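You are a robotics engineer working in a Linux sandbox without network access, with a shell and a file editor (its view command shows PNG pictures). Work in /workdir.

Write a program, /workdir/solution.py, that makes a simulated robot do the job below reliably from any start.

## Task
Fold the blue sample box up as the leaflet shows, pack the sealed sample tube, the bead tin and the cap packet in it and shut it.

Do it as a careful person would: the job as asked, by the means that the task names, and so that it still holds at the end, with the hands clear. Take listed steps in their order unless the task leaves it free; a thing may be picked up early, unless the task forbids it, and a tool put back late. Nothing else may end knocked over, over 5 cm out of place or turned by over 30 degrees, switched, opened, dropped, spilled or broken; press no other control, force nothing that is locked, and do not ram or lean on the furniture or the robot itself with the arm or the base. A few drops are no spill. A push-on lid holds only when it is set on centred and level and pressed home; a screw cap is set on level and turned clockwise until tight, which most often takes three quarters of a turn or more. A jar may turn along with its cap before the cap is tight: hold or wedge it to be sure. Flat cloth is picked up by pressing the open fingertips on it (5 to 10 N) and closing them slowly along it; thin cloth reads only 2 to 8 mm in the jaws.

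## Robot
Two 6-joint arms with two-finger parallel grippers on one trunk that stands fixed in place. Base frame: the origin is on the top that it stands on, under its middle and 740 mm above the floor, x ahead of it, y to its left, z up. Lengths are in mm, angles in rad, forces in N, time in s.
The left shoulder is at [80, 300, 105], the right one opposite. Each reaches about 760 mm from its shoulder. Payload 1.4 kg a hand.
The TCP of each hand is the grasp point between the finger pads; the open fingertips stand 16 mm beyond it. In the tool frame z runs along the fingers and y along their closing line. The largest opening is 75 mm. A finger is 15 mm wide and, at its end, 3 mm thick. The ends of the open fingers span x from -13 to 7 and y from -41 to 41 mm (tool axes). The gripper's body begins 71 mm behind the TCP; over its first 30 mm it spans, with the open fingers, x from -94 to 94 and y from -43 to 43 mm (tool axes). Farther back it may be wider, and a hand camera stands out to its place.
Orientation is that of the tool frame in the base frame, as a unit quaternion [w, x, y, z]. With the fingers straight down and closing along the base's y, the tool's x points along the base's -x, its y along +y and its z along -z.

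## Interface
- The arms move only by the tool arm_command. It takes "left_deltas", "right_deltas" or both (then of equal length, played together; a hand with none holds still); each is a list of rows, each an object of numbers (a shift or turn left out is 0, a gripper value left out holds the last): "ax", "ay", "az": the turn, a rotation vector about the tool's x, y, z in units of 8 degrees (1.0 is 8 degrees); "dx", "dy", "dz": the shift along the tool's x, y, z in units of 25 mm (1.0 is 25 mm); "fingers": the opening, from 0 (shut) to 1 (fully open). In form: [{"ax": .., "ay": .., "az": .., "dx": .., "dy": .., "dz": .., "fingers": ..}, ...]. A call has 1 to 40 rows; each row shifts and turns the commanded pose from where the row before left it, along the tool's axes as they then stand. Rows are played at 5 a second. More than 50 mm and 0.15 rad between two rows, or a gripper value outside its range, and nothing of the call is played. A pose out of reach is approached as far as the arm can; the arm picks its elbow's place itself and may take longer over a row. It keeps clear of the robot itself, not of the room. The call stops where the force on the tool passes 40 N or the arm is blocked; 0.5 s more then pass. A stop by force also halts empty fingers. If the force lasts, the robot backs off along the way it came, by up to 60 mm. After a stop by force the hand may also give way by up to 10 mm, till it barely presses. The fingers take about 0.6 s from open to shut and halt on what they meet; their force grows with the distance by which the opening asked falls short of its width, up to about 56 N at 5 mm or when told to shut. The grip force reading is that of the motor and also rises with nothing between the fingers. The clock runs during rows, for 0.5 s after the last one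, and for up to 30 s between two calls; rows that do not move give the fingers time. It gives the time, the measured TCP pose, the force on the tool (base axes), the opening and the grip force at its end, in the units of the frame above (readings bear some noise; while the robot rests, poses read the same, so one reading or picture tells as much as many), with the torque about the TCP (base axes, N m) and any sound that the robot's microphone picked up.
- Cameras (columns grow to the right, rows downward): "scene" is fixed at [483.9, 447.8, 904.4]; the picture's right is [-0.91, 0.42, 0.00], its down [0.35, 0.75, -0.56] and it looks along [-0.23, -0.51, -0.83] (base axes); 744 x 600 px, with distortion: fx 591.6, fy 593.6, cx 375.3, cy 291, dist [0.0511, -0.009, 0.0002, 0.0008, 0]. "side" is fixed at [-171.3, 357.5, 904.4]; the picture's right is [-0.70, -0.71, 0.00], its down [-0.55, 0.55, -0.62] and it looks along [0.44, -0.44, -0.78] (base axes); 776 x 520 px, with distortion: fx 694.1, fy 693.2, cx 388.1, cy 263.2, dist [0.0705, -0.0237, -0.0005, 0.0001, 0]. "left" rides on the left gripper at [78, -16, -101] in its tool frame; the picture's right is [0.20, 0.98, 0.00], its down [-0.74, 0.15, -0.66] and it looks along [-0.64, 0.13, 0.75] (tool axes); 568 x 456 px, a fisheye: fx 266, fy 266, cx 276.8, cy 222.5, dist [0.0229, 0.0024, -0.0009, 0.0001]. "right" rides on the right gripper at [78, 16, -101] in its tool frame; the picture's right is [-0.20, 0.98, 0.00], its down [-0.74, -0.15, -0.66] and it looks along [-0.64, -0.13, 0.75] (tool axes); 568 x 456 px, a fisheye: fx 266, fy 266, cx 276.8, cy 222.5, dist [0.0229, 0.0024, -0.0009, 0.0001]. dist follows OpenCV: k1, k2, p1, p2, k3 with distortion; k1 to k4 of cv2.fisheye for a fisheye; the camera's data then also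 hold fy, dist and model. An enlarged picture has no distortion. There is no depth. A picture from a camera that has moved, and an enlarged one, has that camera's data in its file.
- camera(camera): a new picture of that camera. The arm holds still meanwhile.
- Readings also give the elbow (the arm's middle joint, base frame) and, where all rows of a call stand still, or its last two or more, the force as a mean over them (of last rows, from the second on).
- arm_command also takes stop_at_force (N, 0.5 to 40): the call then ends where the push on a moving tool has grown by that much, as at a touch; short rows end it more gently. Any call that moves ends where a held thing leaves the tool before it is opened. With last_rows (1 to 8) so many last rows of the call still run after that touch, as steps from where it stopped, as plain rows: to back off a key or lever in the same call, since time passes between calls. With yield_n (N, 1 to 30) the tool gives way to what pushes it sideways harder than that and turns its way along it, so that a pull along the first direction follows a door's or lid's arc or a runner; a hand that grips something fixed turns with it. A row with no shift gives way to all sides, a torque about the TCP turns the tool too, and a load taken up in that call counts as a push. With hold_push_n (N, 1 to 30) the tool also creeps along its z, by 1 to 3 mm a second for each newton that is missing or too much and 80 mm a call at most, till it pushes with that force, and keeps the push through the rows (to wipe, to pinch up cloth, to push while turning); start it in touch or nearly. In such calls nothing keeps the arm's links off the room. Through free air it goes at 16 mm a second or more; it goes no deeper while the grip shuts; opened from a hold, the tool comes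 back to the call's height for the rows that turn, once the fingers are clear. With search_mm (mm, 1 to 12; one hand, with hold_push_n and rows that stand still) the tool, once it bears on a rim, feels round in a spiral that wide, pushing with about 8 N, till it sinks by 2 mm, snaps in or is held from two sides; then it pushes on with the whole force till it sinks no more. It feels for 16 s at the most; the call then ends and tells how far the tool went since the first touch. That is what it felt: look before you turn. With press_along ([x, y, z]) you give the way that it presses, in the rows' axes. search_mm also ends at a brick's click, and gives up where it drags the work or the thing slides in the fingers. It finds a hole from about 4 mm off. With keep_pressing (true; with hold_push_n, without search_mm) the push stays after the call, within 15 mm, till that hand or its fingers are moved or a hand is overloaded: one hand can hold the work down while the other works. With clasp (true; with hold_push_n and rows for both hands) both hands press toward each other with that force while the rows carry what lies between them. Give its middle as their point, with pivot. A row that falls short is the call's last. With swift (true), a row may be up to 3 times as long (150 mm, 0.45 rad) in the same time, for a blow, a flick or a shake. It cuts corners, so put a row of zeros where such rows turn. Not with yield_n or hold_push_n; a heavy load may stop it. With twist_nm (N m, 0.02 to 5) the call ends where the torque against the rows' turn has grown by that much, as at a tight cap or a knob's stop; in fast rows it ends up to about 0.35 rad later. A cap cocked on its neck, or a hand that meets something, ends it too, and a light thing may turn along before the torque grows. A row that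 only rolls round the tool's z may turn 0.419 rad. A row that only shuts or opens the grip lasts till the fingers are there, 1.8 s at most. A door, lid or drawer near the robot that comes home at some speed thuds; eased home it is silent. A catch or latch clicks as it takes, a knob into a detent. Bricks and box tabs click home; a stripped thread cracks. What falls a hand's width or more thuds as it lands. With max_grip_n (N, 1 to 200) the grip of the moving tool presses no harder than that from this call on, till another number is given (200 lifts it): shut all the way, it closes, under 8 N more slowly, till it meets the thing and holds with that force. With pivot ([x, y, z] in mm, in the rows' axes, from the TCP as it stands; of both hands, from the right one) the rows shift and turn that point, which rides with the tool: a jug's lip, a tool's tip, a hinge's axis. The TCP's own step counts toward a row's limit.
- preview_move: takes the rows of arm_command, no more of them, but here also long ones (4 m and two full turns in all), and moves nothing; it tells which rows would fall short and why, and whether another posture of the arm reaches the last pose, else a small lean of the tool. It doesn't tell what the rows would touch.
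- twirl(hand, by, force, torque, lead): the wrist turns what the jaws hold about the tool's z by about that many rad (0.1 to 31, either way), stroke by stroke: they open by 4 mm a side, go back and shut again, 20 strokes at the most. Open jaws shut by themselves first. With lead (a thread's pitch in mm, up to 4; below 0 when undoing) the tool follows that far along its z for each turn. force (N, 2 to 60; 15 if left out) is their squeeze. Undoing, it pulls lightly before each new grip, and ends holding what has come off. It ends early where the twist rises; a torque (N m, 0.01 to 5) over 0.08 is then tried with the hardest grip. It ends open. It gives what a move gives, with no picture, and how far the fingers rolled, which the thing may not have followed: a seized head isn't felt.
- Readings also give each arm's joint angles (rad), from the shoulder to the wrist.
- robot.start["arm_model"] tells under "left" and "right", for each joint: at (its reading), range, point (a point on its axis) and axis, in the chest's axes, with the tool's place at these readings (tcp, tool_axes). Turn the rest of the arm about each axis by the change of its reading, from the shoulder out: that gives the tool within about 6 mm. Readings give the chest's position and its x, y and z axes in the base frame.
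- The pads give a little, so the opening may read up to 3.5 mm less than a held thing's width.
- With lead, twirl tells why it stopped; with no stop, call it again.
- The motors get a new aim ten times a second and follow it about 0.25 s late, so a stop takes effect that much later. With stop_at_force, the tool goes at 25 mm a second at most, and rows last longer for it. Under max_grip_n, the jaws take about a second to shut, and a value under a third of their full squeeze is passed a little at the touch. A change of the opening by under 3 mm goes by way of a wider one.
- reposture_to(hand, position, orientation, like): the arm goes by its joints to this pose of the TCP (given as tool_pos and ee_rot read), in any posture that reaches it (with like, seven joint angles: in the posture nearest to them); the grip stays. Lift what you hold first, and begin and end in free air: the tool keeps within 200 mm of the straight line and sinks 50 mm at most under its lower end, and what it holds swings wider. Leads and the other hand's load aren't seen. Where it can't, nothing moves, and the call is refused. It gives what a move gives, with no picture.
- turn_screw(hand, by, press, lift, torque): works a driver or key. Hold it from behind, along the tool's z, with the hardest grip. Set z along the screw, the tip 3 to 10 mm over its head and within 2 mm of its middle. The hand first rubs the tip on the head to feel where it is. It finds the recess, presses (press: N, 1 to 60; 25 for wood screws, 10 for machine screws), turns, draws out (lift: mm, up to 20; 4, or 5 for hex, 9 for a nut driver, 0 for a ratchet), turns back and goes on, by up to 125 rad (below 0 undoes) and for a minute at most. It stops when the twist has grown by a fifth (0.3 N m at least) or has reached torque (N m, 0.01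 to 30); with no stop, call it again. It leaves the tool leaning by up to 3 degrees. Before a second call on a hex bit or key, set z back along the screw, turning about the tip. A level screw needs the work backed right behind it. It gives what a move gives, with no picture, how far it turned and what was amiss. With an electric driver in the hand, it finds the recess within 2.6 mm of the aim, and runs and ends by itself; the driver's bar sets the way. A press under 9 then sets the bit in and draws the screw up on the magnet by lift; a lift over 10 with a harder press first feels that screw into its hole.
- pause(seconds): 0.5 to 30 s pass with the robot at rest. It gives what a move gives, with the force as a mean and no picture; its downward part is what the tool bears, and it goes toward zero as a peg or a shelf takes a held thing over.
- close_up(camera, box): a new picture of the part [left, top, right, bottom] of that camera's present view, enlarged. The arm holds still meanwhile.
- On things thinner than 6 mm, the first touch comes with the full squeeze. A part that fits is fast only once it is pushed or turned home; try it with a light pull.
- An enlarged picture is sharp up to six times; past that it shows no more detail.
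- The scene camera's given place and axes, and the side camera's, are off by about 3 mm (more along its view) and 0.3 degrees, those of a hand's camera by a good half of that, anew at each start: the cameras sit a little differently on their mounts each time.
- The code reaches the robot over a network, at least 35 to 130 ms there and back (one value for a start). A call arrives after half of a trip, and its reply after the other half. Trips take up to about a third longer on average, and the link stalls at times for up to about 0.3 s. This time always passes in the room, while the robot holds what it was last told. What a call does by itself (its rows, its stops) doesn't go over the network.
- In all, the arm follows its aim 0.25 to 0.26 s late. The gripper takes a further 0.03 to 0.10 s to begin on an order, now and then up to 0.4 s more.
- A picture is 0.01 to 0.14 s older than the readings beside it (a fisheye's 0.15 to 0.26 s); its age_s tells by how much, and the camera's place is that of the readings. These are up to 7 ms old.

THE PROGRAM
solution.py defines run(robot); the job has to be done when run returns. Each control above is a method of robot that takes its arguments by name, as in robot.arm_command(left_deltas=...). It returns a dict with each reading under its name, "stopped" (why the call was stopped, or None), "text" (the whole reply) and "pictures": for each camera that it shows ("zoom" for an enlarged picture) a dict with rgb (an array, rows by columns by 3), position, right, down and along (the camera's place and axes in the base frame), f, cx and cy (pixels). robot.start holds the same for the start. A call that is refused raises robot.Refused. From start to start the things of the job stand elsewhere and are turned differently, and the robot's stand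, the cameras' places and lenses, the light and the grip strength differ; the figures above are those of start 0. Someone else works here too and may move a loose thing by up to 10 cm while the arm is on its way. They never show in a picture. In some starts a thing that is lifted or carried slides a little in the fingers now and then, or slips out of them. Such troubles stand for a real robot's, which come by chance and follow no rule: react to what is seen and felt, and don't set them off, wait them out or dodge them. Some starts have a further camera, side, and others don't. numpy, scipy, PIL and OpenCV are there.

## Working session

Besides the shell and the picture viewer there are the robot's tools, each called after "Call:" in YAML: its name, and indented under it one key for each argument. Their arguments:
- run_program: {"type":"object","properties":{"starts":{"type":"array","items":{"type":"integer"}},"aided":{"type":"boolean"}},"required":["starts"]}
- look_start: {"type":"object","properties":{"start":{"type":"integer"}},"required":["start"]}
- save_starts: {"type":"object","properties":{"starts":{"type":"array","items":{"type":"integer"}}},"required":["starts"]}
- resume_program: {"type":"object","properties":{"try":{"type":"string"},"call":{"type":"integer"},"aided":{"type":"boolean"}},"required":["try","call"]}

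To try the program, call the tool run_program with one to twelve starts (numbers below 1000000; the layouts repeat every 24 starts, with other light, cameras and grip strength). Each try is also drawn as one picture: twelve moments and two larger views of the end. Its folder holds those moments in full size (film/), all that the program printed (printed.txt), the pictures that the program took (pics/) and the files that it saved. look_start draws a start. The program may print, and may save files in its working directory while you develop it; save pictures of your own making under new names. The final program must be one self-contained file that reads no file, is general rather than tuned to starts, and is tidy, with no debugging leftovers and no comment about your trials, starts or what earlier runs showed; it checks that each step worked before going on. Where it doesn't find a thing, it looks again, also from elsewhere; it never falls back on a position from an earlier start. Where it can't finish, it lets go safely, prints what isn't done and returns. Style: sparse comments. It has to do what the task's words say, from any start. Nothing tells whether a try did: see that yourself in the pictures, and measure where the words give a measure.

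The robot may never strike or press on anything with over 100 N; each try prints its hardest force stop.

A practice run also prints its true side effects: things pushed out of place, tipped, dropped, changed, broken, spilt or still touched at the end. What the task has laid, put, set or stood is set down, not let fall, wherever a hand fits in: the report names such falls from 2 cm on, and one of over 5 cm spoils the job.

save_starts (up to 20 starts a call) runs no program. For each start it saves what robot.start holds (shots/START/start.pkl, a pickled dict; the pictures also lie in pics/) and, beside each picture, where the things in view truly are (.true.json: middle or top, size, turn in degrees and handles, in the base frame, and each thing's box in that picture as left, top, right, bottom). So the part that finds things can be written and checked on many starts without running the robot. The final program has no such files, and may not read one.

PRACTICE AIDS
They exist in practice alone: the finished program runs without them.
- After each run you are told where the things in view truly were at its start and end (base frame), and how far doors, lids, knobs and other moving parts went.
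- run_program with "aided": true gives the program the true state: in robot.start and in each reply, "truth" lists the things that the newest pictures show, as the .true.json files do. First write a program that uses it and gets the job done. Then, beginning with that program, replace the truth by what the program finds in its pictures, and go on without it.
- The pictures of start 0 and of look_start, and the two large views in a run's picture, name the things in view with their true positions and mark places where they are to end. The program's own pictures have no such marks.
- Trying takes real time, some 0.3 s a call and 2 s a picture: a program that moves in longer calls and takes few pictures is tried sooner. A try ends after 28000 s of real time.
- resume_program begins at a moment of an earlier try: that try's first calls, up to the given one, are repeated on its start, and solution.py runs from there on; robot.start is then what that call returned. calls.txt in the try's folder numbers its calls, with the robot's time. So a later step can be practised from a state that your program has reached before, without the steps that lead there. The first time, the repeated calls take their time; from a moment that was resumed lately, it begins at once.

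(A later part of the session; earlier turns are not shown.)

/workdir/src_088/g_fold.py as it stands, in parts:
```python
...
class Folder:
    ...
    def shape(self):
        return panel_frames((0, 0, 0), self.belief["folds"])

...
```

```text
truly, parts that move: blue sample box left front ear turns from 90 (shut) to 0 (open) degrees: -0 at the start, -17.6 to 146 on the way, 89.5 at the end; blue sample box left side turns from 90 (shut) to 0 (open) degrees: 0 at the start, 0 to 142.4 on the way, 89.6 at the end; blue sample box inner wall turns from 90 (shut) to 0 (open) degrees: 0 at the start, 0 to 96.7 on the way, 92.9 at the end; blue sample box wall top turns from 90 (shut) to 0 (open) degrees: -0 at the start, -0 to 127.4 on the way, 86.8 at the end; blue sample box front wall turns from 90 (shut) to 0 (open) degrees: -0 at the start, -0.2 to 97.3 on the way, 89.4 at the end; blue sample box left back ear turns from 90 (shut) to 0 (open) degrees: 0 at the start, -17.6 to 158.1 on the way, 89.5 at the end; blue sample box right front ear turns from 90 (shut) to 0 (open) degrees: -0 at the start, -19.3 to 146.2 on the way, 89.5 at the end; blue sample box back wall turns from 90 (shut) to 0 (open) degrees: -0 at the start, -0.4 to 90.6 on the way, 87.3 at the end

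start 165: the program ran to its end; ended at 802 s after 431 calls; force stops 0; side effects: none; picture: runs/088_start165/film.png
truly, at the start (base frame, mm): blue sample box middle [225.0, -154.0, 2.0], turned 123.0 degrees; sealed sample tube middle [193.0, 187.0, 21.0], turned 81.0 degrees; blue sample box inside top [224.0, -155.0, 3.0], turned 123.0 degrees; bead tin middle [281.0, 131.0, 18.0], turned 81.0 degrees; cap packet middle [294.0, 214.0, 18.0], turned 85.0 degrees; blue sample box left front ear middle [359.0, -191.0, 2.0], turned to -0.0 degrees (shut 90.0, open 0.0); blue sample box left side middle [281.0, -241.0, 2.0], turned to 0.0 degrees (shut 90.0, open 0.0); blue sample box left back ear middle [205.0, -290.0, 2.0], turned to 0.0 degrees (shut 90.0, open 0.0); sample board middle [243.0, 179.0, 7.0], turned 81.0 degrees; blue sample box front wall middle [301.0, -105.0, 2.0], turned to -0.0 degrees (shut 90.0, open 0.0); blue sample box wall top middle [322.0, -92.0, 2.0], turned to -0.0 degrees (shut 90.0, open 0.0); blue sample box inner wall middle [343.0, -78.0, 2.0], turned to 0.0 degrees (shut 90.0, open 0.0); blue sample box back wall middle [149.0, -204.0, 2.0], turned to -0.0 degrees (shut 90.0, open 0.0); blue sample box left lid wing middle [125.0, -330.0, 2.0], turned to 0.0 degrees (shut 90.0, open 0.0); blue sample box right front ear middle [247.0, -18.0, 2.0], turned to -0.0 degrees (shut 90.0, open 0.0); blue sample box lid middle [77.0, -250.0, 2.0], turned to 0.0 degrees (shut 90.0, open 0.0)
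truly, at the end (base frame, mm): blue sample box middle [298.0, -107.0, 2.0], turned 174.0 degrees; sealed sample tube middle [287.0, -134.0, 16.0], turned -5.0 degrees; blue sample box inside top [298.0, -108.0, 3.0], turned 174.0 degrees; bead tin middle [332.0, -87.0, 13.0], turned 105.0 degrees; cap packet middle [268.0, -81.0, 13.0], turned 85.0 degrees; green wiping cloth middle [242.0, -618.0, 19.0], its own corners [[267.0, -687.0, 1.0], [330.0, -607.0, 19.0], [292.0, -580.0, 19.0], [179.0, -700.0, 1.0]], 28% lying open; short black tube middle [111.0, 580.0, 63.0], turned 90.0 degrees; blue sample box back wall middle [291.0, -177.0, 23.0], turned to 87.3 degrees (shut 90.0, open 0.0); blue sample box left back ear middle [348.0, -178.0, 23.0], turned to 89.8 degrees (shut 90.0, open 0.0); sample board middle [243.0, 179.0, 7.0], turned 81.0 degrees; blue sample box right back ear middle [234.0, -167.0, 23.0], turned to 89.8 degrees (shut 90.0, open 0.0); short silver tube middle [53.0, 580.0, 63.0], turned 90.0 degrees; blue sample box lid middle [297.0, -114.0, 42.0], turned to 94.9 degrees (shut 90.0, open 0.0); blue sample box left lid wing middle [372.0, -119.0, 26.0], turned to 95.4 degrees (shut 90.0, open 0.0); blue sample box left side middle [379.0, -115.0, 23.0], turned to 89.5 degrees (shut 90.0, open 0.0); blue sample box right lid wing middle [222.0, -104.0, 26.0], turned to 95.6 degrees (shut 90.0, open 0.0)
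truly, parts that move: blue sample box left front ear turns from 90 (shut) to 0 (open) degrees: -0 at the start, -17.9 to 146.6 on the way, 89.5 at the end; blue sample box left side turns from 90 (shut) to 0 (open) degrees: 0 at the start, 0 to 142.5 on the way, 89.5 at the end; blue sample box left back ear turns from 90 (shut) to 0 (open) degrees: 0 at the start, -17.9 to 157.6 on the way, 89.8 at the end; blue sample box front wall turns from 90 (shut) to 0 (open) degrees: -0 at the start, -0.2 to 98.4 on the way, 89.4 at the end; blue sample box wall top turns from 90 (shut) to 0 (open) degrees: -0 at the start, -0 to 99.9 on the way, 80.7 at the end; blue sample box inner wall turns from 90 (shut) to 0 (open) degrees: 0 at the start, 0 to 102.7 on the way, 98.3 at the end; blue sample box back wall turns from 90 (shut) to 0 (open) degrees: -0 at the start, -0.3 to 90.6 on the way, 87.3 at the end; blue sample box left lid wing turns from 90 (shut) to 0 (open) degrees: 0 at the start, 0 to 164.6 on the way, 95.4 at the end

start 167: the program ran to its end; ended at 1036 s after 912 calls; force stops 0; side effects: none; picture: runs/088_start167/film.png
truly, at the start (base frame, mm): blue sample box middle [210.0, -111.0, 2.0], turned 76.0 degrees; sealed sample tube middle [236.0, 174.0, 21.0], turned 98.0 degrees; blue sample box inside top [208.0, -111.0, 3.0], turned 76.0 degrees; bead tin middle [335.0, 146.0, 18.0], turned 98.0 degrees; cap packet middle [323.0, 229.0, 18.0], turned 102.0 degrees; blue sample box left front ear middle [276.0, -233.0, 2.0], turned to -0.0 degrees (shut 90.0, open 0.0); sample board middle [285.0, 181.0, 7.0], turned 98.0 degrees; blue sample box inner wall middle [346.0, -144.0, 2.0], turned to 0.0 degrees (shut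 90.0, open 0.0); blue sample box wall top middle [323.0, -138.0, 2.0], turned to -0.0 degrees (shut 90.0, open 0.0); blue sample box front wall middle [298.0, -133.0, 2.0], turned to -0.0 degrees (shut 90.0, open 0.0); blue sample box left side middle [186.0, -211.0, 2.0], turned to 0.0 degrees (shut 90.0, open 0.0); blue sample box right front ear middle [325.0, -33.0, 2.0], turned to -0.0 degrees (shut 90.0, open 0.0); green wiping cloth middle [292.0, -568.0, 19.0], its own corners [[317.0, -637.0, 1.0], [380.0, -557.0, 19.0], [342.0, -530.0, 19.0], [229.0, -650.0, 1.0]], 28% lying open; blue sample box left back ear middle [98.0, -190.0, 2.0], turned to 0.0 degrees (shut 90.0, open 0.0); blue sample box right side middle [234.0, -11.0, 2.0], turned to 0.0 degrees (shut 90.0, open 0.0); blue sample box back wall middle [122.0, -90.0, 2.0], turned to -0.0 degrees (shut 90.0, open 0.0)
truly, at the end (base frame, mm): blue sample box middle [272.0, -167.0, 2.0], turned -177.0 degrees; sealed sample tube middle [236.0, 174.0, 21.0], turned 98.0 degrees; blue sample box inside top [272.0, -168.0, 3.0], turned -177.0 degrees; bead tin middle [335.0, 146.0, 18.0], turned 98.0 degrees; cap packet middle [323.0, 229.0, 18.0], turned 102.0 degrees; blue sample box lid flap middle [284.0, -424.0, 2.0], turned to -0.0 degrees (shut 90.0, open 0.0); blue sample box lid middle [280.0, -343.0, 2.0], turned to 0.0 degrees (shut 90.0, open 0.0); blue sample box left lid wing middle [373.0, -341.0, 2.0], turned to 0.1 degrees (shut 90.0, open 0.0); green wiping cloth middle [292.0, -568.0, 19.0], its own corners [[317.0, -637.0, 1.0], [380.0, -557.0, 19.0], [342.0, -530.0, 19.0], [229.0, -650.0, 1.0]], 28% lying open; blue sample box right lid wing middle [187.0, -350.0, 2.0], turned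 to 0.1 degrees (shut 90.0, open 0.0); blue sample box back wall middle [276.0, -257.0, 2.0], turned to -0.0 degrees (shut 90.0, open 0.0); blue sample box left back ear middle [334.0, -229.0, 25.0], turned to 92.0 degrees (shut 90.0, open 0.0); blue sample box right back ear middle [215.0, -234.0, 26.0], turned to 91.9 degrees (shut 90.0, open 0.0); short black tube middle [161.0, 630.0, 63.0], turned 90.0 degrees; sample board middle [285.0, 181.0, 7.0], turned 98.0 degrees; blue sample box left side middle [356.0, -163.0, 23.0], turned to 83.8 degrees (shut 90.0, open 0.0)
truly, parts that move: blue sample box left front ear turns from 90 (shut) to 0 (open) degrees: -0 at the start, -22.4 to 145.2 on the way, 83.2 at the end; blue sample box inner wall turns from 90 (shut) to 0 (open) degrees: 0 at the start, -1.5 to 110 on the way, 63.9 at the end; blue sample box wall top turns from 90 (shut) to 0 (open) degrees: -0 at the start, -0.1 to 108.2 on the way, 50.8 at the end; blue sample box front wall turns from 90 (shut) to 0 (open) degrees: -0 at the start, -0.2 to 93.3 on the way, 50.6 at the end; blue sample box left side turns from 90 (shut) to 0 (open) degrees: 0 at the start, 0 to 146.6 on the way, 83.8 at the end; blue sample box right front ear turns from 90 (shut) to 0 (open) degrees: -0 at the start, -20.7 to 147.7 on the way, 84.3 at the end; blue sample box left back ear turns from 90 (shut) to 0 (open) degrees: 0 at the start, -22.8 to 160.7 on the way, 92 at the end; blue sample box right side turns from 90 (shut) to 0 (open) degrees: 0 at the start, 0 to 145.8 on the way, 83.5 at the end
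Letting go to look again: the tabs do not click into their slots
Letting go to look again: the tabs do not click into their slots
Letting go to look again: the tabs do not click into their slots
Letting go to look again: the tabs do not click into their slots
Letting go to look again: the tabs do not click into their slots
Letting go to look again: the tabs do not click into their slots
Letting go to look again: the tabs do not click into their slots
Letting go to look again: the tabs do not click into their slots
Letting go to look again: the tabs do not click into their slots
Giving up: the tabs do not click into their slots
Not done: locking the front wall, raising the wings, raising the flap, raising the back wall, packing, shutting the lid.

start 169: the program ran to its end; ended at 1069 s after 575 calls; force stops 3, the hardest at 40 N; side effects: none; picture: runs/088_start169/film.png
truly, at the start (base frame, mm): blue sample box middle [244.0, 209.0, 2.0], turned 14.0 degrees; sealed sample tube middle [257.0, -151.0, 21.0], turned -170.0 degrees; blue sample box inside top [244.0, 210.0, 3.0], turned 14.0 degrees; bead tin middle [281.0, -49.0, 18.0], turned -170.0 degrees; cap packet middle [199.0, -65.0, 18.0], turned -166.0 degrees; blue sample box right back ear middle [322.0, 322.0, 2.0], turned to 0.0 degrees (shut 90.0, open 0.0); blue sample box right side middle [344.0, 234.0, 2.0], turned to 0.0 degrees (shut 90.0, open 0.0); blue sample box right lid wing middle [290.0, 405.0, 2.0], turned to 0.0 degrees (shut 90.0, open 0.0); blue sample box right front ear middle [367.0, 144.0, 2.0], turned to -0.0 degrees (shut 90.0, open 0.0); blue sample box back wall middle [222.0, 297.0, 2.0], turned to -0.0 degrees (shut 90.0, open 0.0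); blue sample box lid middle [201.0, 380.0, 2.0], turned to 0.0 degrees (shut 90.0, open 0.0); blue sample box front wall middle [267.0, 121.0, 2.0], turned to -0.0 degrees (shut 90.0, open 0.0); blue sample box wall top middle [273.0, 97.0, 2.0], turned to -0.0 degrees (shut 90.0, open 0.0); box leaflet middle [577.0, 93.0, 133.0], turned -88.0 degrees; sample board middle [248.0, -101.0, 7.0], turned -170.0 degrees; blue sample box inner wall middle [279.0, 73.0, 2.0], turned to 0.0 degrees (shut 90.0, open 0.0)
truly, at the end (base frame, mm): blue sample box middle [323.0, 113.0, 2.0], turned 3.0 degrees; sealed sample tube middle [323.0, 143.0, 16.0], turned 3.0 degrees; blue sample box inside top [323.0, 115.0, 3.0], turned 3.0 degrees; bead tin middle [293.0, 93.0, 13.0], turned 103.0 degrees; cap packet middle [357.0, 94.0, 13.0], turned -87.0 degrees; yellow wiping cloth middle [342.0, 564.0, 16.0], its own corners [[252.0, 546.0, 12.0], [284.0, 473.0, 1.0], [385.0, 482.0, 2.0], [369.0, 664.0, 1.0]], 36% lying open; short silver tube middle [297.0, -630.0, 63.0], turned -90.0 degrees; short black tube middle [355.0, -630.0, 63.0], turned -90.0 degrees; short black tube middle [239.0, -630.0, 63.0], turned -90.0 degrees; short black tube middle [413.0, -630.0, 63.0], turned -90.0 degrees; blue sample box back wall middle [320.0, 183.0, 23.0], turned to 87.2 degrees (shut 90.0, open 0.0); green wiping cloth middle [108.0, 568.0, 19.0], its own corners [[83.0, 637.0, 1.0], [20.0, 557.0, 19.0], [58.0, 530.0, 19.0], [171.0, 650.0, 1.0]], 28% lying open; blue sample box left back ear middle [263.0, 176.0, 23.0], turned to 89.5 degrees (shut 90.0, open 0.0); short black tube middle [471.0, -630.0, 63.0], turned -90.0 degrees; blue sample box right back ear middle [377.0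, 182.0, 23.0], turned to 89.5 degrees (shut 90.0, open 0.0); blue sample box lid middle [323.0, 120.0, 42.0], turned to 94.7 degrees (shut 90.0, open 0.0)
truly, parts that move: blue sample box right back ear turns from 90 (shut) to 0 (open) degrees: 0 at the start, -27.1 to 157.1 on the way, 89.5 at the end; blue sample box right side turns from 90 (shut) to 0 (open) degrees: 0 at the start, 0 to 145.9 on the way, 89.5 at the end; blue sample box right lid wing turns from 90 (shut) to 0 (open) degrees: 0 at the start, 0 to 166.4 on the way, 96.2 at the end; blue sample box right front ear turns from 90 (shut) to 0 (open) degrees: -0 at the start, -27.2 to 145.6 on the way, 89.5 at the end; blue sample box back wall turns from 90 (shut) to 0 (open) degrees: -0 at the start, -0.5 to 90.6 on the way, 87.2 at the end; blue sample box lid turns from 90 (shut) to 0 (open) degrees: 0 at the start, -0.3 to 94.7 on the way, 94.7 at the end; blue sample box front wall turns from 90 (shut) to 0 (open) degrees: -0 at the start, -0.2 to 93.4 on the way, 89.3 at the end; blue sample box wall top turns from 90 (shut) to 0 (open) degrees: -0 at the start, -0 to 110.6 on the way, 88.1 at the end

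start 171: the program ran to its end; ended at 995 s after 554 calls; force stops 0; side effects: none; picture: runs/088_start171/film.png
truly, at the start (base frame, mm): blue sample box middle [65.0, 150.0, 2.0], turned -93.0 degrees; sealed sample tube middle [206.0, -123.0, 21.0], turned -94.0 degrees; blue sample box inside top [66.0, 150.0, 3.0], turned -93.0 degrees; bead tin middle [115.0, -75.0, 18.0], turned -94.0 degrees; cap packet middle [109.0, -158.0, 18.0], turned -90.0 degrees; box leaflet middle [510.0, 190.0, 133.0], turned -103.0 degrees; blue sample box left lid wing middle [249.0, 232.0, 2.0], turned to 0.0 degrees (shut 90.0, open 0.0); blue sample box lid flap middle [321.0, 135.0, 2.0], turned to 0.0 degrees (shut 90.0, open 0.0); blue sample box lid middle [241.0, 140.0, 2.0], turned to 0.0 degrees (shut 90.0, open 0.0); blue sample box left back ear middle [161.0, 248.0, 2.0], turned to 0.0 degrees (shut 90.0, open 0.0); short black tube middle [421.0, -580.0, 63.0], turned -90.0 degrees; short black tube middle [363.0, -580.0, 63.0], turned -90.0 degrees; short black tube middle [305.0, -580.0, 63.0], turned -90.0 degrees; blue sample box back wall middle [155.0, 145.0, 2.0], turned to -0.0 degrees (shut 90.0, open 0.0); blue sample box right lid wing middle [238.0, 47.0, 2.0], turned to 0.0 degrees (shut 90.0, open 0.0); sample board middle [157.0, -119.0, 7.0], turned -94.0 degrees
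truly, at the end (base frame, mm): blue sample box middle [317.0, 109.0, 2.0], turned 3.0 degrees; sealed sample tube middle [319.0, 139.0, 16.0], turned 3.0 degrees; blue sample box inside top [317.0, 110.0, 3.0], turned 3.0 degrees; bead tin middle [286.0, 82.0, 13.0], turned 149.0 degrees; cap packet middle [350.0, 84.0, 13.0], turned 94.0 degrees; short black tube middle [305.0, -580.0, 63.0], turned -90.0 degrees; short black tube middle [363.0, -580.0, 63.0], turned -90.0 degrees; short silver tube middle [247.0, -580.0, 63.0], turned -90.0 degrees; short black tube middle [421.0, -580.0, 63.0], turned -90.0 degrees; short black tube middle [189.0, -580.0, 63.0], turned -90.0 degrees; yellow wiping cloth middle [292.0, 614.0, 16.0], its own corners [[202.0, 596.0, 12.0], [237.0, 522.0, 1.0], [335.0, 532.0, 2.0], [319.0, 714.0, 1.0]], 36% lying open; filler carriage middle [365.0, -700.0, 182.0], slid to 0.0 (shut 0.0, open 407.0); blue sample box back wall middle [314.0, 179.0, 23.0], turned to 87.3 degrees (shut 90.0, open 0.0); filler tool head middle [311.0, -700.0, 249.0], slid to 0.0 (shut 0.0, open 40.0); blue sample box right back ear middle [371.0, 177.0, 23.0], turned to 89.5 degrees (shut 90.0, open 0.0); blue sample box left back ear middle [257.0, 172.0, 23.0], turned to 89.5 degrees (shut 90.0, open 0.0)
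truly, parts that move: blue sample box left lid wing turns from 90 (shut) to 0 (open) degrees: 0 at the start, 0 to 159.7 on the way, 92.4 at the end; blue sample box lid flap turns from 90 (shut) to 0 (open) degrees: 0 at the start, 0 to 99 on the way, 84.3 at the end; blue sample box lid turns from 90 (shut) to 0 (open) degrees: 0 at the start, -0.3 to 95.3 on the way, 95.3 at the end; blue sample box left back ear turns from 90 (shut) to 0 (open) degrees: 0 at the start, -16.1 to 157.5 on the way, 89.5 at the end; blue sample box back wall turns from 90 (shut) to 0 (open) degrees: -0 at the start, -0.3 to 90.6 on the way, 87.3 at the end; blue sample box right lid wing turns from 90 (shut) to 0 (open) degrees: 0 at the start, 0 to 163.8 on the way, 94.2 at the end; blue sample box right back ear turns from 90 (shut) to 0 (open) degrees: 0 at the start, -19.2 to 161.3 on the way, 89.5 at the end; blue sample box right side turns from 90 (shut) to 0 (open) degrees: 0 at the start, 0 to 145.1 on the way, 89.6 at the end

start 173: the program ran to its end; ended at 1001 s after 535 calls; force stops 2, the hardest at 40 N; side effects: none; picture: runs/088_start173/film.png
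truly, at the start (base frame, mm): blue sample box middle [236.0, -178.0, 2.0], turned 96.0 degrees; sealed sample tube middle [308.0, 148.0, 21.0], turned -75.0 degrees; blue sample box inside top [234.0, -178.0, 3.0], turned 96.0 degrees; bead tin middle [206.0, 165.0, 18.0], turned -75.0 degrees; cap packet middle [228.0, 84.0, 18.0], turned -71.0 degrees; blue sample box left front ear middle [339.0, -270.0, 2.0], turned to -0.0 degrees (shut 90.0, open 0.0); blue sample box inner wall middle [375.0, -162.0, 2.0], turned to 0.0 degrees (shut 90.0, open 0.0); blue sample box wall top middle [351.0, -165.0, 2.0], turned to -0.0 degrees (shut 90.0, open 0.0); blue sample box front wall middle [326.0, -168.0, 2.0], turned to -0.0 degrees (shut 90.0, open 0.0); blue sample box left side middle [247.0, -280.0, 2.0], turned to 0.0 degrees (shut 90.0, open 0.0); sample board middle [261.0, 136.0, 7.0], turned -75.0 degrees; blue sample box left back ear middle [158.0, -290.0, 2.0], turned to 0.0 degrees (shut 90.0, open 0.0); blue sample box right front ear middle [317.0, -65.0, 2.0], turned to -0.0 degrees (shut 90.0, open 0.0); blue sample box back wall middle [146.0, -188.0, 2.0], turned to -0.0 degrees (shut 90.0, open 0.0); blue sample box right side middle [224.0, -75.0, 2.0], turned to 0.0 degrees (shut 90.0, open 0.0); blue sample box left lid wing middle [68.0, -290.0, 2.0], turned to 0.0 degrees (shut 90.0, open 0.0)
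truly, at the end (base frame, mm): blue sample box middle [307.0, -149.0, 2.0], turned 178.0 degrees; sealed sample tube middle [304.0, -180.0, 16.0], turned -2.0 degrees; blue sample box inside top [307.0, -151.0, 3.0], turned 178.0 degrees; bead tin middle [341.0, -132.0, 13.0], turned -107.0 degrees; cap packet middle [277.0, -127.0, 13.0], turned -93.0 degrees; short black tube middle [161.0, 580.0, 63.0], turned 90.0 degrees; green wiping cloth middle [292.0, -618.0, 19.0], its own corners [[317.0, -687.0, 1.0], [380.0, -607.0, 19.0], [342.0, -580.0, 19.0], [229.0, -700.0, 1.0]], 28% lying open; blue sample box back wall middle [305.0, -219.0, 23.0], turned to 87.3 degrees (shut 90.0, open 0.0); blue sample box left back ear middle [362.0, -217.0, 23.0], turned to 89.6 degrees (shut 90.0, open 0.0); short silver tube middle [103.0, 580.0, 63.0], turned 90.0 degrees; blue sample box lid middle [307.0, -156.0, 42.0], turned to 94.9 degrees (shut 90.0, open 0.0); blue sample box left lid wing middle [383.0, -157.0, 26.0], turned to 94.1 degrees (shut 90.0, open 0.0); blue sample box right side middle [226.0, -146.0, 23.0], turned to 89.5 degrees (shut 90.0, open 0.0); blue sample box left side middle [389.0, -153.0, 23.0], turned to 89.5 degrees (shut 90.0, open 0.0); short black tube middle [45.0, 580.0, 63.0], turned 90.0 degrees; sample board middle [261.0, 136.0, 7.0], turned -75.0 degrees
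truly, parts that move: blue sample box left front ear turns from 90 (shut) to 0 (open) degrees: -0 at the start, -20.2 to 149 on the way, 89.5 at the end; blue sample box inner wall turns from 90 (shut) to 0 (open) degrees: 0 at the start, -0.1 to 108.1 on the way, 91.7 at the end; blue sample box wall top turns from 90 (shut) to 0 (open) degrees: -0 at the start, -0 to 102 on the way, 87.3 at the end; blue sample box front wall turns from 90 (shut) to 0 (open) degrees: -0 at the start, -0.3 to 92.7 on the way, 89.3 at the end; blue sample box left side turns from 90 (shut) to 0 (open) degrees: 0 at the start, 0 to 143.3 on the way, 89.5 at the end; blue sample box left back ear turns from 90 (shut) to 0 (open) degrees: 0 at the start, -20.2 to 161.5 on the way, 89.6 at the end; blue sample box right front ear turns from 90 (shut) to 0 (open) degrees: -0 at the start, -23.2 to 144.2 on the way, 89.5 at the end; blue sample box back wall turns from 90 (shut) to 0 (open) degrees: -0 at the start, -0.4 to 90.6 on the way, 87.3 at the end

start 176: the program ran to its end; ended at 876 s after 469 calls; force stops 0; side effects: none; picture: runs/088_start176/film.png
truly, at the start (base frame, mm): blue sample box middle [228.0, -235.0, 2.0], turned 122.0 degrees; sealed sample tube middle [235.0, 33.0, 21.0], turned -150.0 degrees; blue sample box inside top [226.0, -236.0, 3.0], turned 122.0 degrees; bead tin middle [225.0, 135.0, 18.0], turned -150.0 degrees; cap packet middle [152.0, 94.0, 18.0], turned -146.0 degrees; blue sample box left front ear middle [361.0, -273.0, 2.0], turned to -0.0 degrees (shut 90.0, open 0.0); blue sample box left side middle [283.0, -322.0, 2.0], turned to 0.0 degrees (shut 90.0, open 0.0); blue sample box wall top middle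 [326.0, -173.0, 2.0], turned to -0.0 degrees (shut 90.0, open 0.0); blue sample box front wall middle [304.0, -187.0, 2.0], turned to -0.0 degrees (shut 90.0, open 0.0); blue sample box inner wall middle [346.0, -160.0, 2.0], turned to -0.0 degrees (shut 90.0, open 0.0); blue sample box left back ear middle [206.0, -370.0, 2.0], turned to 0.0 degrees (shut 90.0, open 0.0); blue sample box back wall middle [151.0, -283.0, 2.0], turned to -0.0 degrees (shut 90.0, open 0.0); blue sample box right front ear middle [251.0, -98.0, 2.0], turned to -0.0 degrees (shut 90.0, open 0.0); blue sample box right side middle [173.0, -148.0, 2.0], turned to 0.0 degrees (shut 90.0, open 0.0); sample board middle [211.0, 76.0, 7.0], turned -150.0 degrees; blue sample box left lid wing middle [126.0, -409.0, 2.0], turned to 0.0 degrees (shut 90.0, open 0.0)
truly, at the end (base frame, mm): blue sample box middle [335.0, -171.0, 2.0], turned 164.0 degrees; sealed sample tube middle [326.0, -198.0, 16.0], turned 164.0 degrees; blue sample box inside top [335.0, -173.0, 3.0], turned 164.0 degrees; bead tin middle [375.0, -160.0, 13.0], turned 163.0 degrees; cap packet middle [313.0, -143.0, 13.0], turned 165.0 degrees; blue sample box back wall middle [316.0, -238.0, 23.0], turned to 87.3 degrees (shut 90.0, open 0.0); blue sample box left back ear middle [372.0, -250.0, 23.0], turned to 89.7 degrees (shut 90.0, open 0.0); blue sample box right back ear middle [262.0, -218.0, 23.0], turned to 89.7 degrees (shut 90.0, open 0.0); blue sample box lid middle [333.0, -178.0, 41.0], turned to 95.6 degrees (shut 90.0, open 0.0); short black tube middle [61.0, 530.0, 63.0], turned 90.0 degrees; blue sample box left lid wing middle [408.0, -197.0, 25.0], turned to 89.8 degrees (shut 90.0, open 0.0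); blue sample box left side middle [413.0, -194.0, 23.0], turned to 89.7 degrees (shut 90.0, open 0.0); green wiping cloth middle [192.0, -668.0, 19.0], its own corners [[217.0, -737.0, 1.0], [280.0, -657.0, 19.0], [242.0, -630.0, 19.0], [129.0, -750.0, 1.0]], 28% lying open; blue sample box right lid wing middle [260.0, -155.0, 25.0], turned to 93.0 degrees (shut 90.0, open 0.0); blue sample box right side middle [257.0, -148.0, 23.0], turned to 89.7 degrees (shut 90.0, open 0.0); short silver tube middle [3.0, 530.0, 63.0], turned 90.0 degrees
truly, parts that move: blue sample box left front ear turns from 90 (shut) to 0 (open) degrees: -0 at the start, -21.2 to 144.1 on the way, 89.5 at the end; blue sample box left side turns from 90 (shut) to 0 (open) degrees: 0 at the start, 0 to 143.7 on the way, 89.7 at the end; blue sample box wall top turns from 90 (shut) to 0 (open) degrees: -0 at the start, -0 to 141.4 on the way, 86.6 at the end; blue sample box front wall turns from 90 (shut) to 0 (open) degrees: -0 at the start, -0.2 to 94.8 on the way, 89.3 at the end; blue sample box inner wall turns from 90 (shut) to 0 (open) degrees: -0 at the start, -1.3 to 100.6 on the way, 92.7 at the end; blue sample box left back ear turns from 90 (shut) to 0 (open) degrees: 0 at the start, -21.2 to 159.2 on the way, 89.7 at the end; blue sample box back wall turns from 90 (shut) to 0 (open) degrees: -0 at the start, -0.3 to 90.6 on the way, 87.3 at the end; blue sample box right front ear turns from 90 (shut) to 0 (open) degrees: -0 at the start, -27.9 to 148.7 on the way, 89.5 at the end

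start 178: the program ran to its end; ended at 799 s after 415 calls; force stops 0; side effects: none; picture: runs/088_start178/film.png
truly, at the start (base frame, mm): blue sample box middle [260.0, -163.0, 2.0], turned 152.0 degrees; sealed sample tube middle [202.0, 194.0, 21.0], turned 105.0 degrees; blue sample box inside top [259.0, -164.0, 3.0], turned 152.0 degrees; bead tin middle [306.0, 178.0, 18.0], turned 105.0 degrees; cap packet middle [284.0, 259.0, 18.0], turned 109.0 degrees; blue sample box left back ear middle [309.0, -290.0, 2.0], turned to 0.0 degrees (shut 90.0, open 0.0); blue sample box left side middle [351.0, -211.0, 2.0], turned to 0.0 degrees (shut 90.0, open 0.0); blue sample box left lid wing middle [259.0, -364.0, 2.0], turned to 0.0 degrees (shut 90.0, open 0.0); blue sample box left front ear middle [394.0, -128.0, 2.0], turned to -0.0 degrees (shut 90.0, open 0.0); sample board middle [251.0, 207.0, 7.0], turned 105.0 degrees; blue sample box back wall middle [218.0, -243.0, 2.0], turned to -0.0 degrees (shut 90.0, open 0.0); blue sample box lid middle [178.0, -319.0, 2.0], turned to 0.0 degrees (shut 90.0, open 0.0); blue sample box front wall middle [302.0, -82.0, 2.0], turned to -0.0 degrees (shut 90.0, open 0.0); blue sample box wall top middle [313.0, -60.0, 2.0], turned to -0.0 degrees (shut 90.0, open 0.0); blue sample box inner wall middle [325.0, -39.0, 2.0], turned to 0.0 degrees (shut 90.0, open 0.0); blue sample box lid flap middle [140.0, -391.0, 2.0], turned to 0.0 degrees (shut 90.0, open 0.0)
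truly, at the end (base frame, mm): blue sample box middle [298.0, -103.0, 2.0], turned 177.0 degrees; sealed sample tube middle [295.0, -139.0, 16.0], turned 177.0 degrees; blue sample box inside top [297.0, -104.0, 3.0], turned 177.0 degrees; bead tin middle [330.0, -85.0, 13.0], turned 11.0 degrees; cap packet middle [268.0, -79.0, 13.0], turned 86.0 degrees; green wiping cloth middle [242.0, -618.0, 19.0], its own corners [[267.0, -687.0, 1.0], [330.0, -607.0, 19.0], [292.0, -580.0, 19.0], [179.0, -700.0, 1.0]], 28% lying open; sample board middle [251.0, 207.0, 7.0], turned 105.0 degrees; short black tube middle [111.0, 580.0, 63.0], turned 90.0 degrees; blue sample box back wall middle [293.0, -173.0, 23.0], turned to 87.1 degrees (shut 90.0, open 0.0); blue sample box left back ear middle [351.0, -172.0, 23.0], turned to 89.5 degrees (shut 90.0, open 0.0); blue sample box right back ear middle [236.0, -165.0, 23.0], turned to 89.5 degrees (shut 90.0, open 0.0); short silver tube middle [53.0, 580.0, 63.0], turned 90.0 degrees; blue sample box lid middle [297.0, -110.0, 44.0], turned to 93.1 degrees (shut 90.0, open 0.0); blue sample box left lid wing middle [373.0, -112.0, 28.0], turned to 92.4 degrees (shut 90.0, open 0.0); blue sample box left side middle [379.0, -108.0, 23.0], turned to 89.1 degrees (shut 90.0, open 0.0); short black tube middle [-5.0, 580.0, 63.0], turned 90.0 degrees
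truly, parts that move: blue sample box left back ear turns from 90 (shut) to 0 (open) degrees: 0 at the start, -19.2 to 160.1 on the way, 89.5 at the end; blue sample box left side turns from 90 (shut) to 0 (open) degrees: 0 at the start, 0 to 143 on the way, 89.1 at the end; blue sample box left lid wing turns from 90 (shut) to 0 (open) degrees: 0 at the start, 0 to 163.5 on the way, 92.4 at the end; blue sample box left front ear turns from 90 (shut) to 0 (open) degrees: -0 at the start, -19.2 to 148.2 on the way, 89.5 at the end; blue sample box back wall turns from 90 (shut) to 0 (open) degrees: -0 at the start, -0.4 to 90.6 on the way, 87.1 at the end; blue sample box lid turns from 90 (shut) to 0 (open) degrees: 0 at the start, -0.1 to 93.1 on the way, 93.1 at the end; blue sample box front wall turns from 90 (shut) to 0 (open) degrees: -0 at the start, -0.1 to 94.4 on the way, 89.3 at the end; blue sample box wall top turns from 90 (shut) to 0 (open) degrees: -0 at the start, -0 to 126.1 on the way, 84.2 at the end

start 180: the program ran to its end; ended at 987 s after 512 calls; force stops 2, the hardest at 40 N; side effects: none; picture: runs/088_start180/film.png
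truly, at the start (base frame, mm): blue sample box middle [309.0, -206.0, 2.0], turned -172.0 degrees; sealed sample tube middle [333.0, 35.0, 21.0], turned 164.0 degrees; blue sample box inside top [309.0, -208.0, 3.0], turned -172.0 degrees; bead tin middle [399.0, 116.0, 18.0], turned 164.0 degrees; cap packet middle [318.0, 139.0, 18.0], turned 168.0 degrees; blue sample box left back ear middle [424.0, -281.0, 2.0], turned to 0.0 degrees (shut 90.0, open 0.0); blue sample box back wall middle [322.0, -296.0, 2.0], turned to -0.0 degrees (shut 90.0, open 0.0); blue sample box left lid wing middle [427.0, -370.0, 2.0], turned to 0.0 degrees (shut 90.0, open 0.0); blue sample box lid middle [335.0, -381.0, 2.0], turned to 0.0 degrees (shut 90.0, open 0.0); blue sample box left side middle [411.0, -192.0, 2.0], turned to 0.0 degrees (shut 90.0, open 0.0); blue sample box lid flap middle [346.0, -461.0, 2.0], turned to 0.0 degrees (shut 90.0, open 0.0); blue sample box right back ear middle [220.0, -311.0, 2.0], turned to 0.0 degrees (shut 90.0, open 0.0); blue sample box right lid wing middle [243.0, -397.0, 2.0], turned to 0.0 degrees (shut 90.0, open 0.0); blue sample box left front ear middle [398.0, -100.0, 2.0], turned to -0.0 degrees (shut 90.0, open 0.0); blue sample box right side middle [207.0, -221.0, 2.0], turned to 0.0 degrees (shut 90.0, open 0.0); blue sample box front wall middle [296.0, -117.0, 2.0], turned to -0.0 degrees (shut 90.0, open 0.0)
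truly, at the end (base frame, mm): blue sample box middle [315.0, -214.0, 2.0], turned 164.0 degrees; sealed sample tube middle [306.0, -243.0, 16.0], turned 164.0 degrees; blue sample box inside top [314.0, -216.0, 3.0], turned 164.0 degrees; bead tin middle [354.0, -201.0, 13.0], turned 103.0 degrees; cap packet middle [291.0, -184.0, 13.0], turned -106.0 degrees; blue sample box back wall middle [296.0, -282.0, 23.0], turned to 87.3 degrees (shut 90.0, open 0.0); blue sample box left back ear middle [352.0, -293.0, 23.0], turned to 89.5 degrees (shut 90.0, open 0.0); blue sample box right back ear middle [242.0, -262.0, 23.0], turned to 89.5 degrees (shut 90.0, open 0.0); blue sample box lid middle [313.0, -221.0, 42.0], turned to 95.2 degrees (shut 90.0, open 0.0); short silver tube middle [103.0, 530.0, 63.0], turned 90.0 degrees; blue sample box left lid wing middle [388.0, -240.0, 25.0], turned to 87.5 degrees (shut 90.0, open 0.0); blue sample box left side middle [394.0, -236.0, 23.0], turned to 89.6 degrees (shut 90.0, open 0.0); blue sample box right lid wing middle [241.0, -199.0, 26.0], turned to 96.1 degrees (shut 90.0, open 0.0); green wiping cloth middle [292.0, -668.0, 19.0], its own corners [[317.0, -737.0, 1.0], [380.0, -657.0, 19.0], [342.0, -630.0, 19.0], [229.0, -750.0, 1.0]], 28% lying open; blue sample box right side middle [236.0, -192.0, 23.0], turned to 89.6 degrees (shut 90.0, open 0.0); blue sample box wall top middle [333.0, -151.0, 45.0], turned to 87.1 degrees (shut 90.0, open 0.0)
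truly, parts that move: blue sample box left back ear turns from 90 (shut) to 0 (open) degrees: 0 at the start, -23.3 to 158 on the way, 89.5 at the end; blue sample box back wall turns from 90 (shut) to 0 (open) degrees: -0 at the start, -0.4 to 90.6 on the way, 87.3 at the end; blue sample box left lid wing turns from 90 (shut) to 0 (open) degrees: 0 at the start, 0 to 154.5 on the way, 87.5 at the end; blue sample box lid turns from 90 (shut) to 0 (open) degrees: 0 at the start, -0.2 to 95.2 on the way, 95.2 at the end; blue sample box left side turns from 90 (shut) to 0 (open) degrees: 0 at the start, 0 to 146.7 on the way, 89.6 at the end; blue sample box lid flap turns from 90 (shut) to 0 (open) degrees: 0 at the start, 0 to 104.2 on the way, 84.3 at the end; blue sample box right back ear turns from 90 (shut) to 0 (open) degrees: 0 at the start, -23.3 to 157 on the way, 89.5 at the end; blue sample box right lid wing turns from 90 (shut) to 0 (open) degrees: 0 at the start, 0 to 166.4 on the way, 96.1 at the end
Letting go to look again: stopped in row 1 (right hand): the force on the tool passed its limit at 40 N (the readings are from after the stop); the commanded pose is now the measured one

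start 183: the program ran to its end; ended at 974 s after 509 calls; force stops 2, the hardest at 40 N; side effects: none; picture: runs/088_start183/film.png
truly, at the start (base frame, mm): blue sample box middle [297.0, -230.0, 2.0], turned -141.0 degrees; sealed sample tube middle [279.0, 116.0, 21.0], turned -93.0 degrees; blue sample box inside top [298.0, -232.0, 3.0], turned -141.0 degrees; bead tin middle [186.0, 164.0, 18.0], turned -93.0 degrees; cap packet middle [181.0, 80.0, 18.0], turned -89.0 degrees; blue sample box back wall middle [354.0, -301.0, 2.0], turned to -0.0 degrees (shut 90.0, open 0.0); blue sample box lid middle [408.0, -367.0, 2.0], turned to -0.0 degrees (shut 90.0, open 0.0); blue sample box left back ear middle [433.0, -235.0, 2.0], turned to 0.0 degrees (shut 90.0, open 0.0); blue sample box left lid wing middle [482.0, -310.0, 2.0], turned to 0.0 degrees (shut 90.0, open 0.0); blue sample box left side middle [376.0, -165.0, 2.0], turned to 0.0 degrees (shut 90.0, open 0.0); blue sample box right back ear middle [274.0, -365.0, 2.0], turned to 0.0 degrees (shut 90.0, open 0.0); blue sample box right lid wing middle [338.0, -428.0, 2.0], turned to 0.0 degrees (shut 90.0, open 0.0); blue sample box lid flap middle [459.0, -429.0, 2.0], turned to 0.0 degrees (shut 90.0, open 0.0); blue sample box right side middle [217.0, -296.0, 2.0], turned to 0.0 degrees (shut 90.0, open 0.0); blue sample box front wall middle [239.0, -160.0, 2.0], turned to -0.0 degrees (shut 90.0, open 0.0); blue sample box left front ear middle [317.0, -93.0, 2.0], turned to -0.0 degrees (shut 90.0, open 0.0)
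truly, at the end (base frame, mm): blue sample box middle [331.0, -168.0, 2.0], turned 163.0 degrees; sealed sample tube middle [319.0, -198.0, 16.0], turned 162.0 degrees; blue sample box inside top [331.0, -170.0, 3.0], turned 163.0 degrees; bead tin middle [367.0, -160.0, 13.0], turned -140.0 degrees; cap packet middle [306.0, -143.0, 13.0], turned -107.0 degrees; short black tube middle [161.0, 530.0, 63.0], turned 90.0 degrees; blue sample box back wall middle [311.0, -235.0, 23.0], turned to 87.3 degrees (shut 90.0, open 0.0); blue sample box left back ear middle [367.0, -248.0, 23.0], turned to 90.9 degrees (shut 90.0, open 0.0); short silver tube middle [103.0, 530.0, 63.0], turned 90.0 degrees; blue sample box right back ear middle [257.0, -214.0, 23.0], turned to 90.7 degrees (shut 90.0, open 0.0); blue sample box lid middle [329.0, -175.0, 43.0], turned to 93.8 degrees (shut 90.0, open 0.0); green wiping cloth middle [292.0, -668.0, 19.0], its own corners [[317.0, -737.0, 1.0], [380.0, -657.0, 19.0], [342.0, -630.0, 19.0], [229.0, -750.0, 1.0]], 28% lying open; blue sample box left lid wing middle [402.0, -195.0, 27.0], turned to 94.3 degrees (shut 90.0, open 0.0); blue sample box left side middle [410.0, -192.0, 23.0], turned to 89.3 degrees (shut 90.0, open 0.0); short black tube middle [45.0, 530.0, 63.0], turned 90.0 degrees; blue sample box right lid wing middle [256.0, -150.0, 27.0], turned to 90.1 degrees (shut 90.0, open 0.0)
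truly, parts that move: blue sample box back wall turns from 90 (shut) to 0 (open) degrees: -0 at the start, -0.5 to 90.7 on the way, 87.3 at the end; blue sample box lid turns from 90 (shut) to 0 (open) degrees: -0 at the start, -0.2 to 93.8 on the way, 93.8 at the end; blue sample box left back ear turns from 90 (shut) to 0 (open) degrees: 0 at the start, -19.9 to 161.6 on the way, 90.9 at the end; blue sample box left lid wing turns from 90 (shut) to 0 (open) degrees: 0 at the start, 0 to 163 on the way, 94.3 at the end; blue sample box left side turns from 90 (shut) to 0 (open) degrees: 0 at the start, 0 to 145.4 on the way, 89.3 at the end; blue sample box right back ear turns from 90 (shut) to 0 (open) degrees: 0 at the start, -15.7 to 159.5 on the way, 90.7 at the end; blue sample box right lid wing turns from 90 (shut) to 0 (open) degrees: 0 at the start, 0 to 154.9 on the way, 90.1 at the end; blue sample box lid flap turns from 90 (shut) to 0 (open) degrees: 0 at the start, 0 to 105.5 on the way, 85.8 at the end
```

```bash
cd /workdir; ls runs/088_start157 runs/088_start157/film; ls runs/088_start157/pics | tail -22 | tr '\n' ' '; grep -n "click" runs/088_start167/calls.txt | head; wc -l runs/088_start167/calls.txt; cmp solution.py solution_088.py && echo same
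```

```text
runs/088_start157:
calls.txt
film
film.png
pics
printed.txt
solution.py

runs/088_start157/film:
00_0s.png
01_31s.png
02_70s.png
03_111s.png
04_162s.png
05_231s.png
06_294s.png
07_418s.png
08_559s.png
09_691s.png
10_813s.png
11_891s.png
484_left.json 484_left.png 485_zoom.json 485_zoom.png 486_scene.json 486_scene.png 487_side.json 487_side.png 492_left.json 492_left.png 495_right.json 495_right.png 496_left.json 496_left.png 505_right.json 505_right.png 506_left.json 506_left.png 507_zoom.json 507_zoom.png 508_zoom.json 508_zoom.png 912 runs/088_start167/calls.txt
same
```

View /workdir/runs/088_start157/film.png

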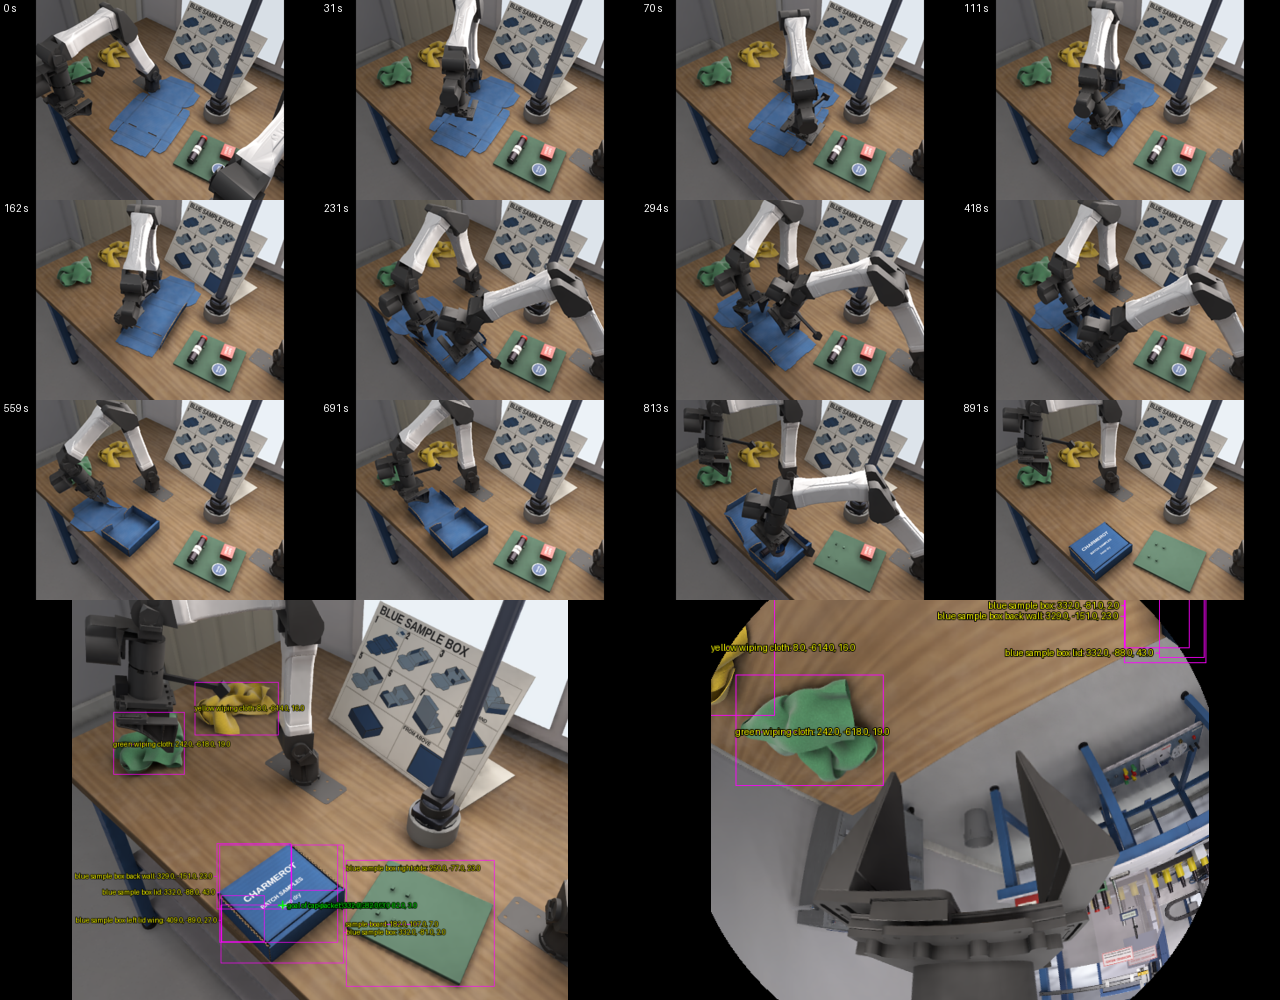

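View /workdir/runs/088_start167/film.png

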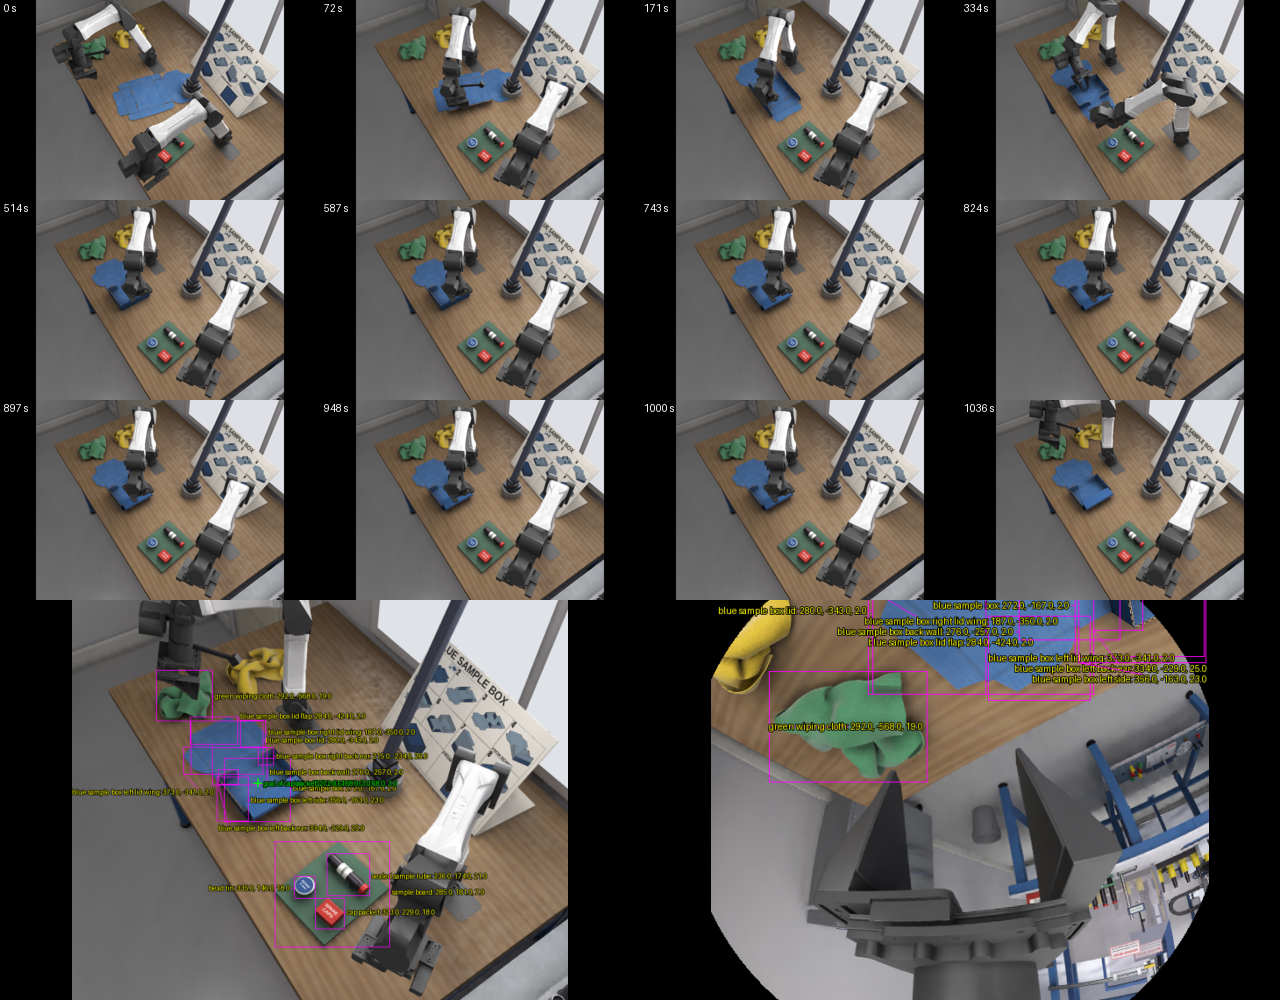

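```bash
cd /workdir; python3 - <<'E'
import glob,cv2,numpy as np
tiles=[]
for s in (157,161,163,165,169,171,173,176,178,180,183):
    f=sorted(glob.glob(f'runs/088_start{s}/pics/*_zoom.png'),key=lambda p:int(p.split('/')[-1].split('_')[0]))
    def red(p):
        im=cv2.imread(p).astype(int); return ((im[...,2]>150)&(im[...,2]>1.6*im[...,1])&(im[...,2]>1.6*im[...,0])).mean()
    pick=next((p for p in f[::-1] if red(p)>0.002),f[-3])
    for p in (pick,f[-1]):
        im=cv2.imread(p); k=250/max(im.shape[:2]); im=cv2.resize(im,None,fx=k,fy=k,interpolation=cv2.INTER_AREA)
        t=np.zeros((250,250,3),np.uint8); t[:im.shape[0],:im.shape[1]]=im[:250,:250]
        cv2.putText(t,f'{s} {p.split("/")[-1][:3]}',(3,14),0,0.5,(0,255,255),1); tiles.append(t)
tiles+=[np.zeros_like(tiles[0])]*2
cv2.imwrite('tmp/m088.png',np.vstack([np.hstack(tiles[i:i+6]) for i in range(0,24,6)]))
E
awk '{print substr($0,1,150)}' runs/088_start167/calls.txt | sed -n '215,300p'
```

```text
215 370.3 s arm_command
216 371.3 s arm_command
217 372.1 s arm_command
218 372.9 s arm_command
219 373.7 s arm_command
220 374.9 s arm_command
221 378.5 s pause
222 380.1 s arm_command
223 380.2 s camera
224 380.3 s camera
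225 380.4 s close_up
226 384.8 s arm_command
227 386.1 s arm_command
228 386.2 s camera
229 387.4 s arm_command
230 388.8 s arm_command
231 389.6 s arm_command
232 391.3 s arm_command
233 391.4 s camera
234 393.0 s arm_command
235 397.2 s arm_command
236 404.8 s arm_command
237 405.5 s arm_command
238 406.7 s arm_command
239 407.8 s arm_command
240 411.0 s arm_command
241 413.6 s arm_command
242 416.9 s arm_command
243 419.6 s arm_command
244 421.4 s arm_command
245 421.5 s camera
246 421.6 s camera
247 421.8 s close_up
248 421.9 s close_up
249 433.5 s arm_command
250 436.3 s arm_command
251 436.4 s camera
252 437.1 s camera
253 437.2 s camera
254 439.5 s arm_command
255 440.9 s arm_command
256 441.7 s arm_command
257 443.3 s pause
258 444.8 s arm_command
259 444.9 s camera
260 445.0 s camera
261 445.1 s close_up
262 445.2 s close_up
263 446.9 s arm_command
264 447.0 s camera
265 447.6 s camera
266 447.7 s camera
267 449.3 s arm_command
268 450.7 s arm_command
269 451.5 s arm_command
270 453.1 s pause
271 454.5 s arm_command
272 454.6 s camera
273 454.7 s camera
274 454.8 s close_up
275 454.9 s close_up
276 456.4 s arm_command
277 456.5 s camera
278 456.9 s camera
279 457.1 s camera
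280 458.6 s arm_command
281 460.0 s arm_command
282 460.8 s arm_command
283 462.5 s pause
284 463.9 s arm_command
285 464.0 s camera
286 464.1 s camera
287 464.2 s close_up
288 464.3 s close_up
289 465.9 s arm_command
290 466.0 s camera
291 466.5 s camera
292 466.6 s camera
293 468.2 s arm_command
294 469.6 s arm_command
295 470.4 s arm_command
296 472.0 s pause
297 473.4 s arm_command
298 473.5 s camera
299 473.6 s camera
300 473.7 s close_up
```

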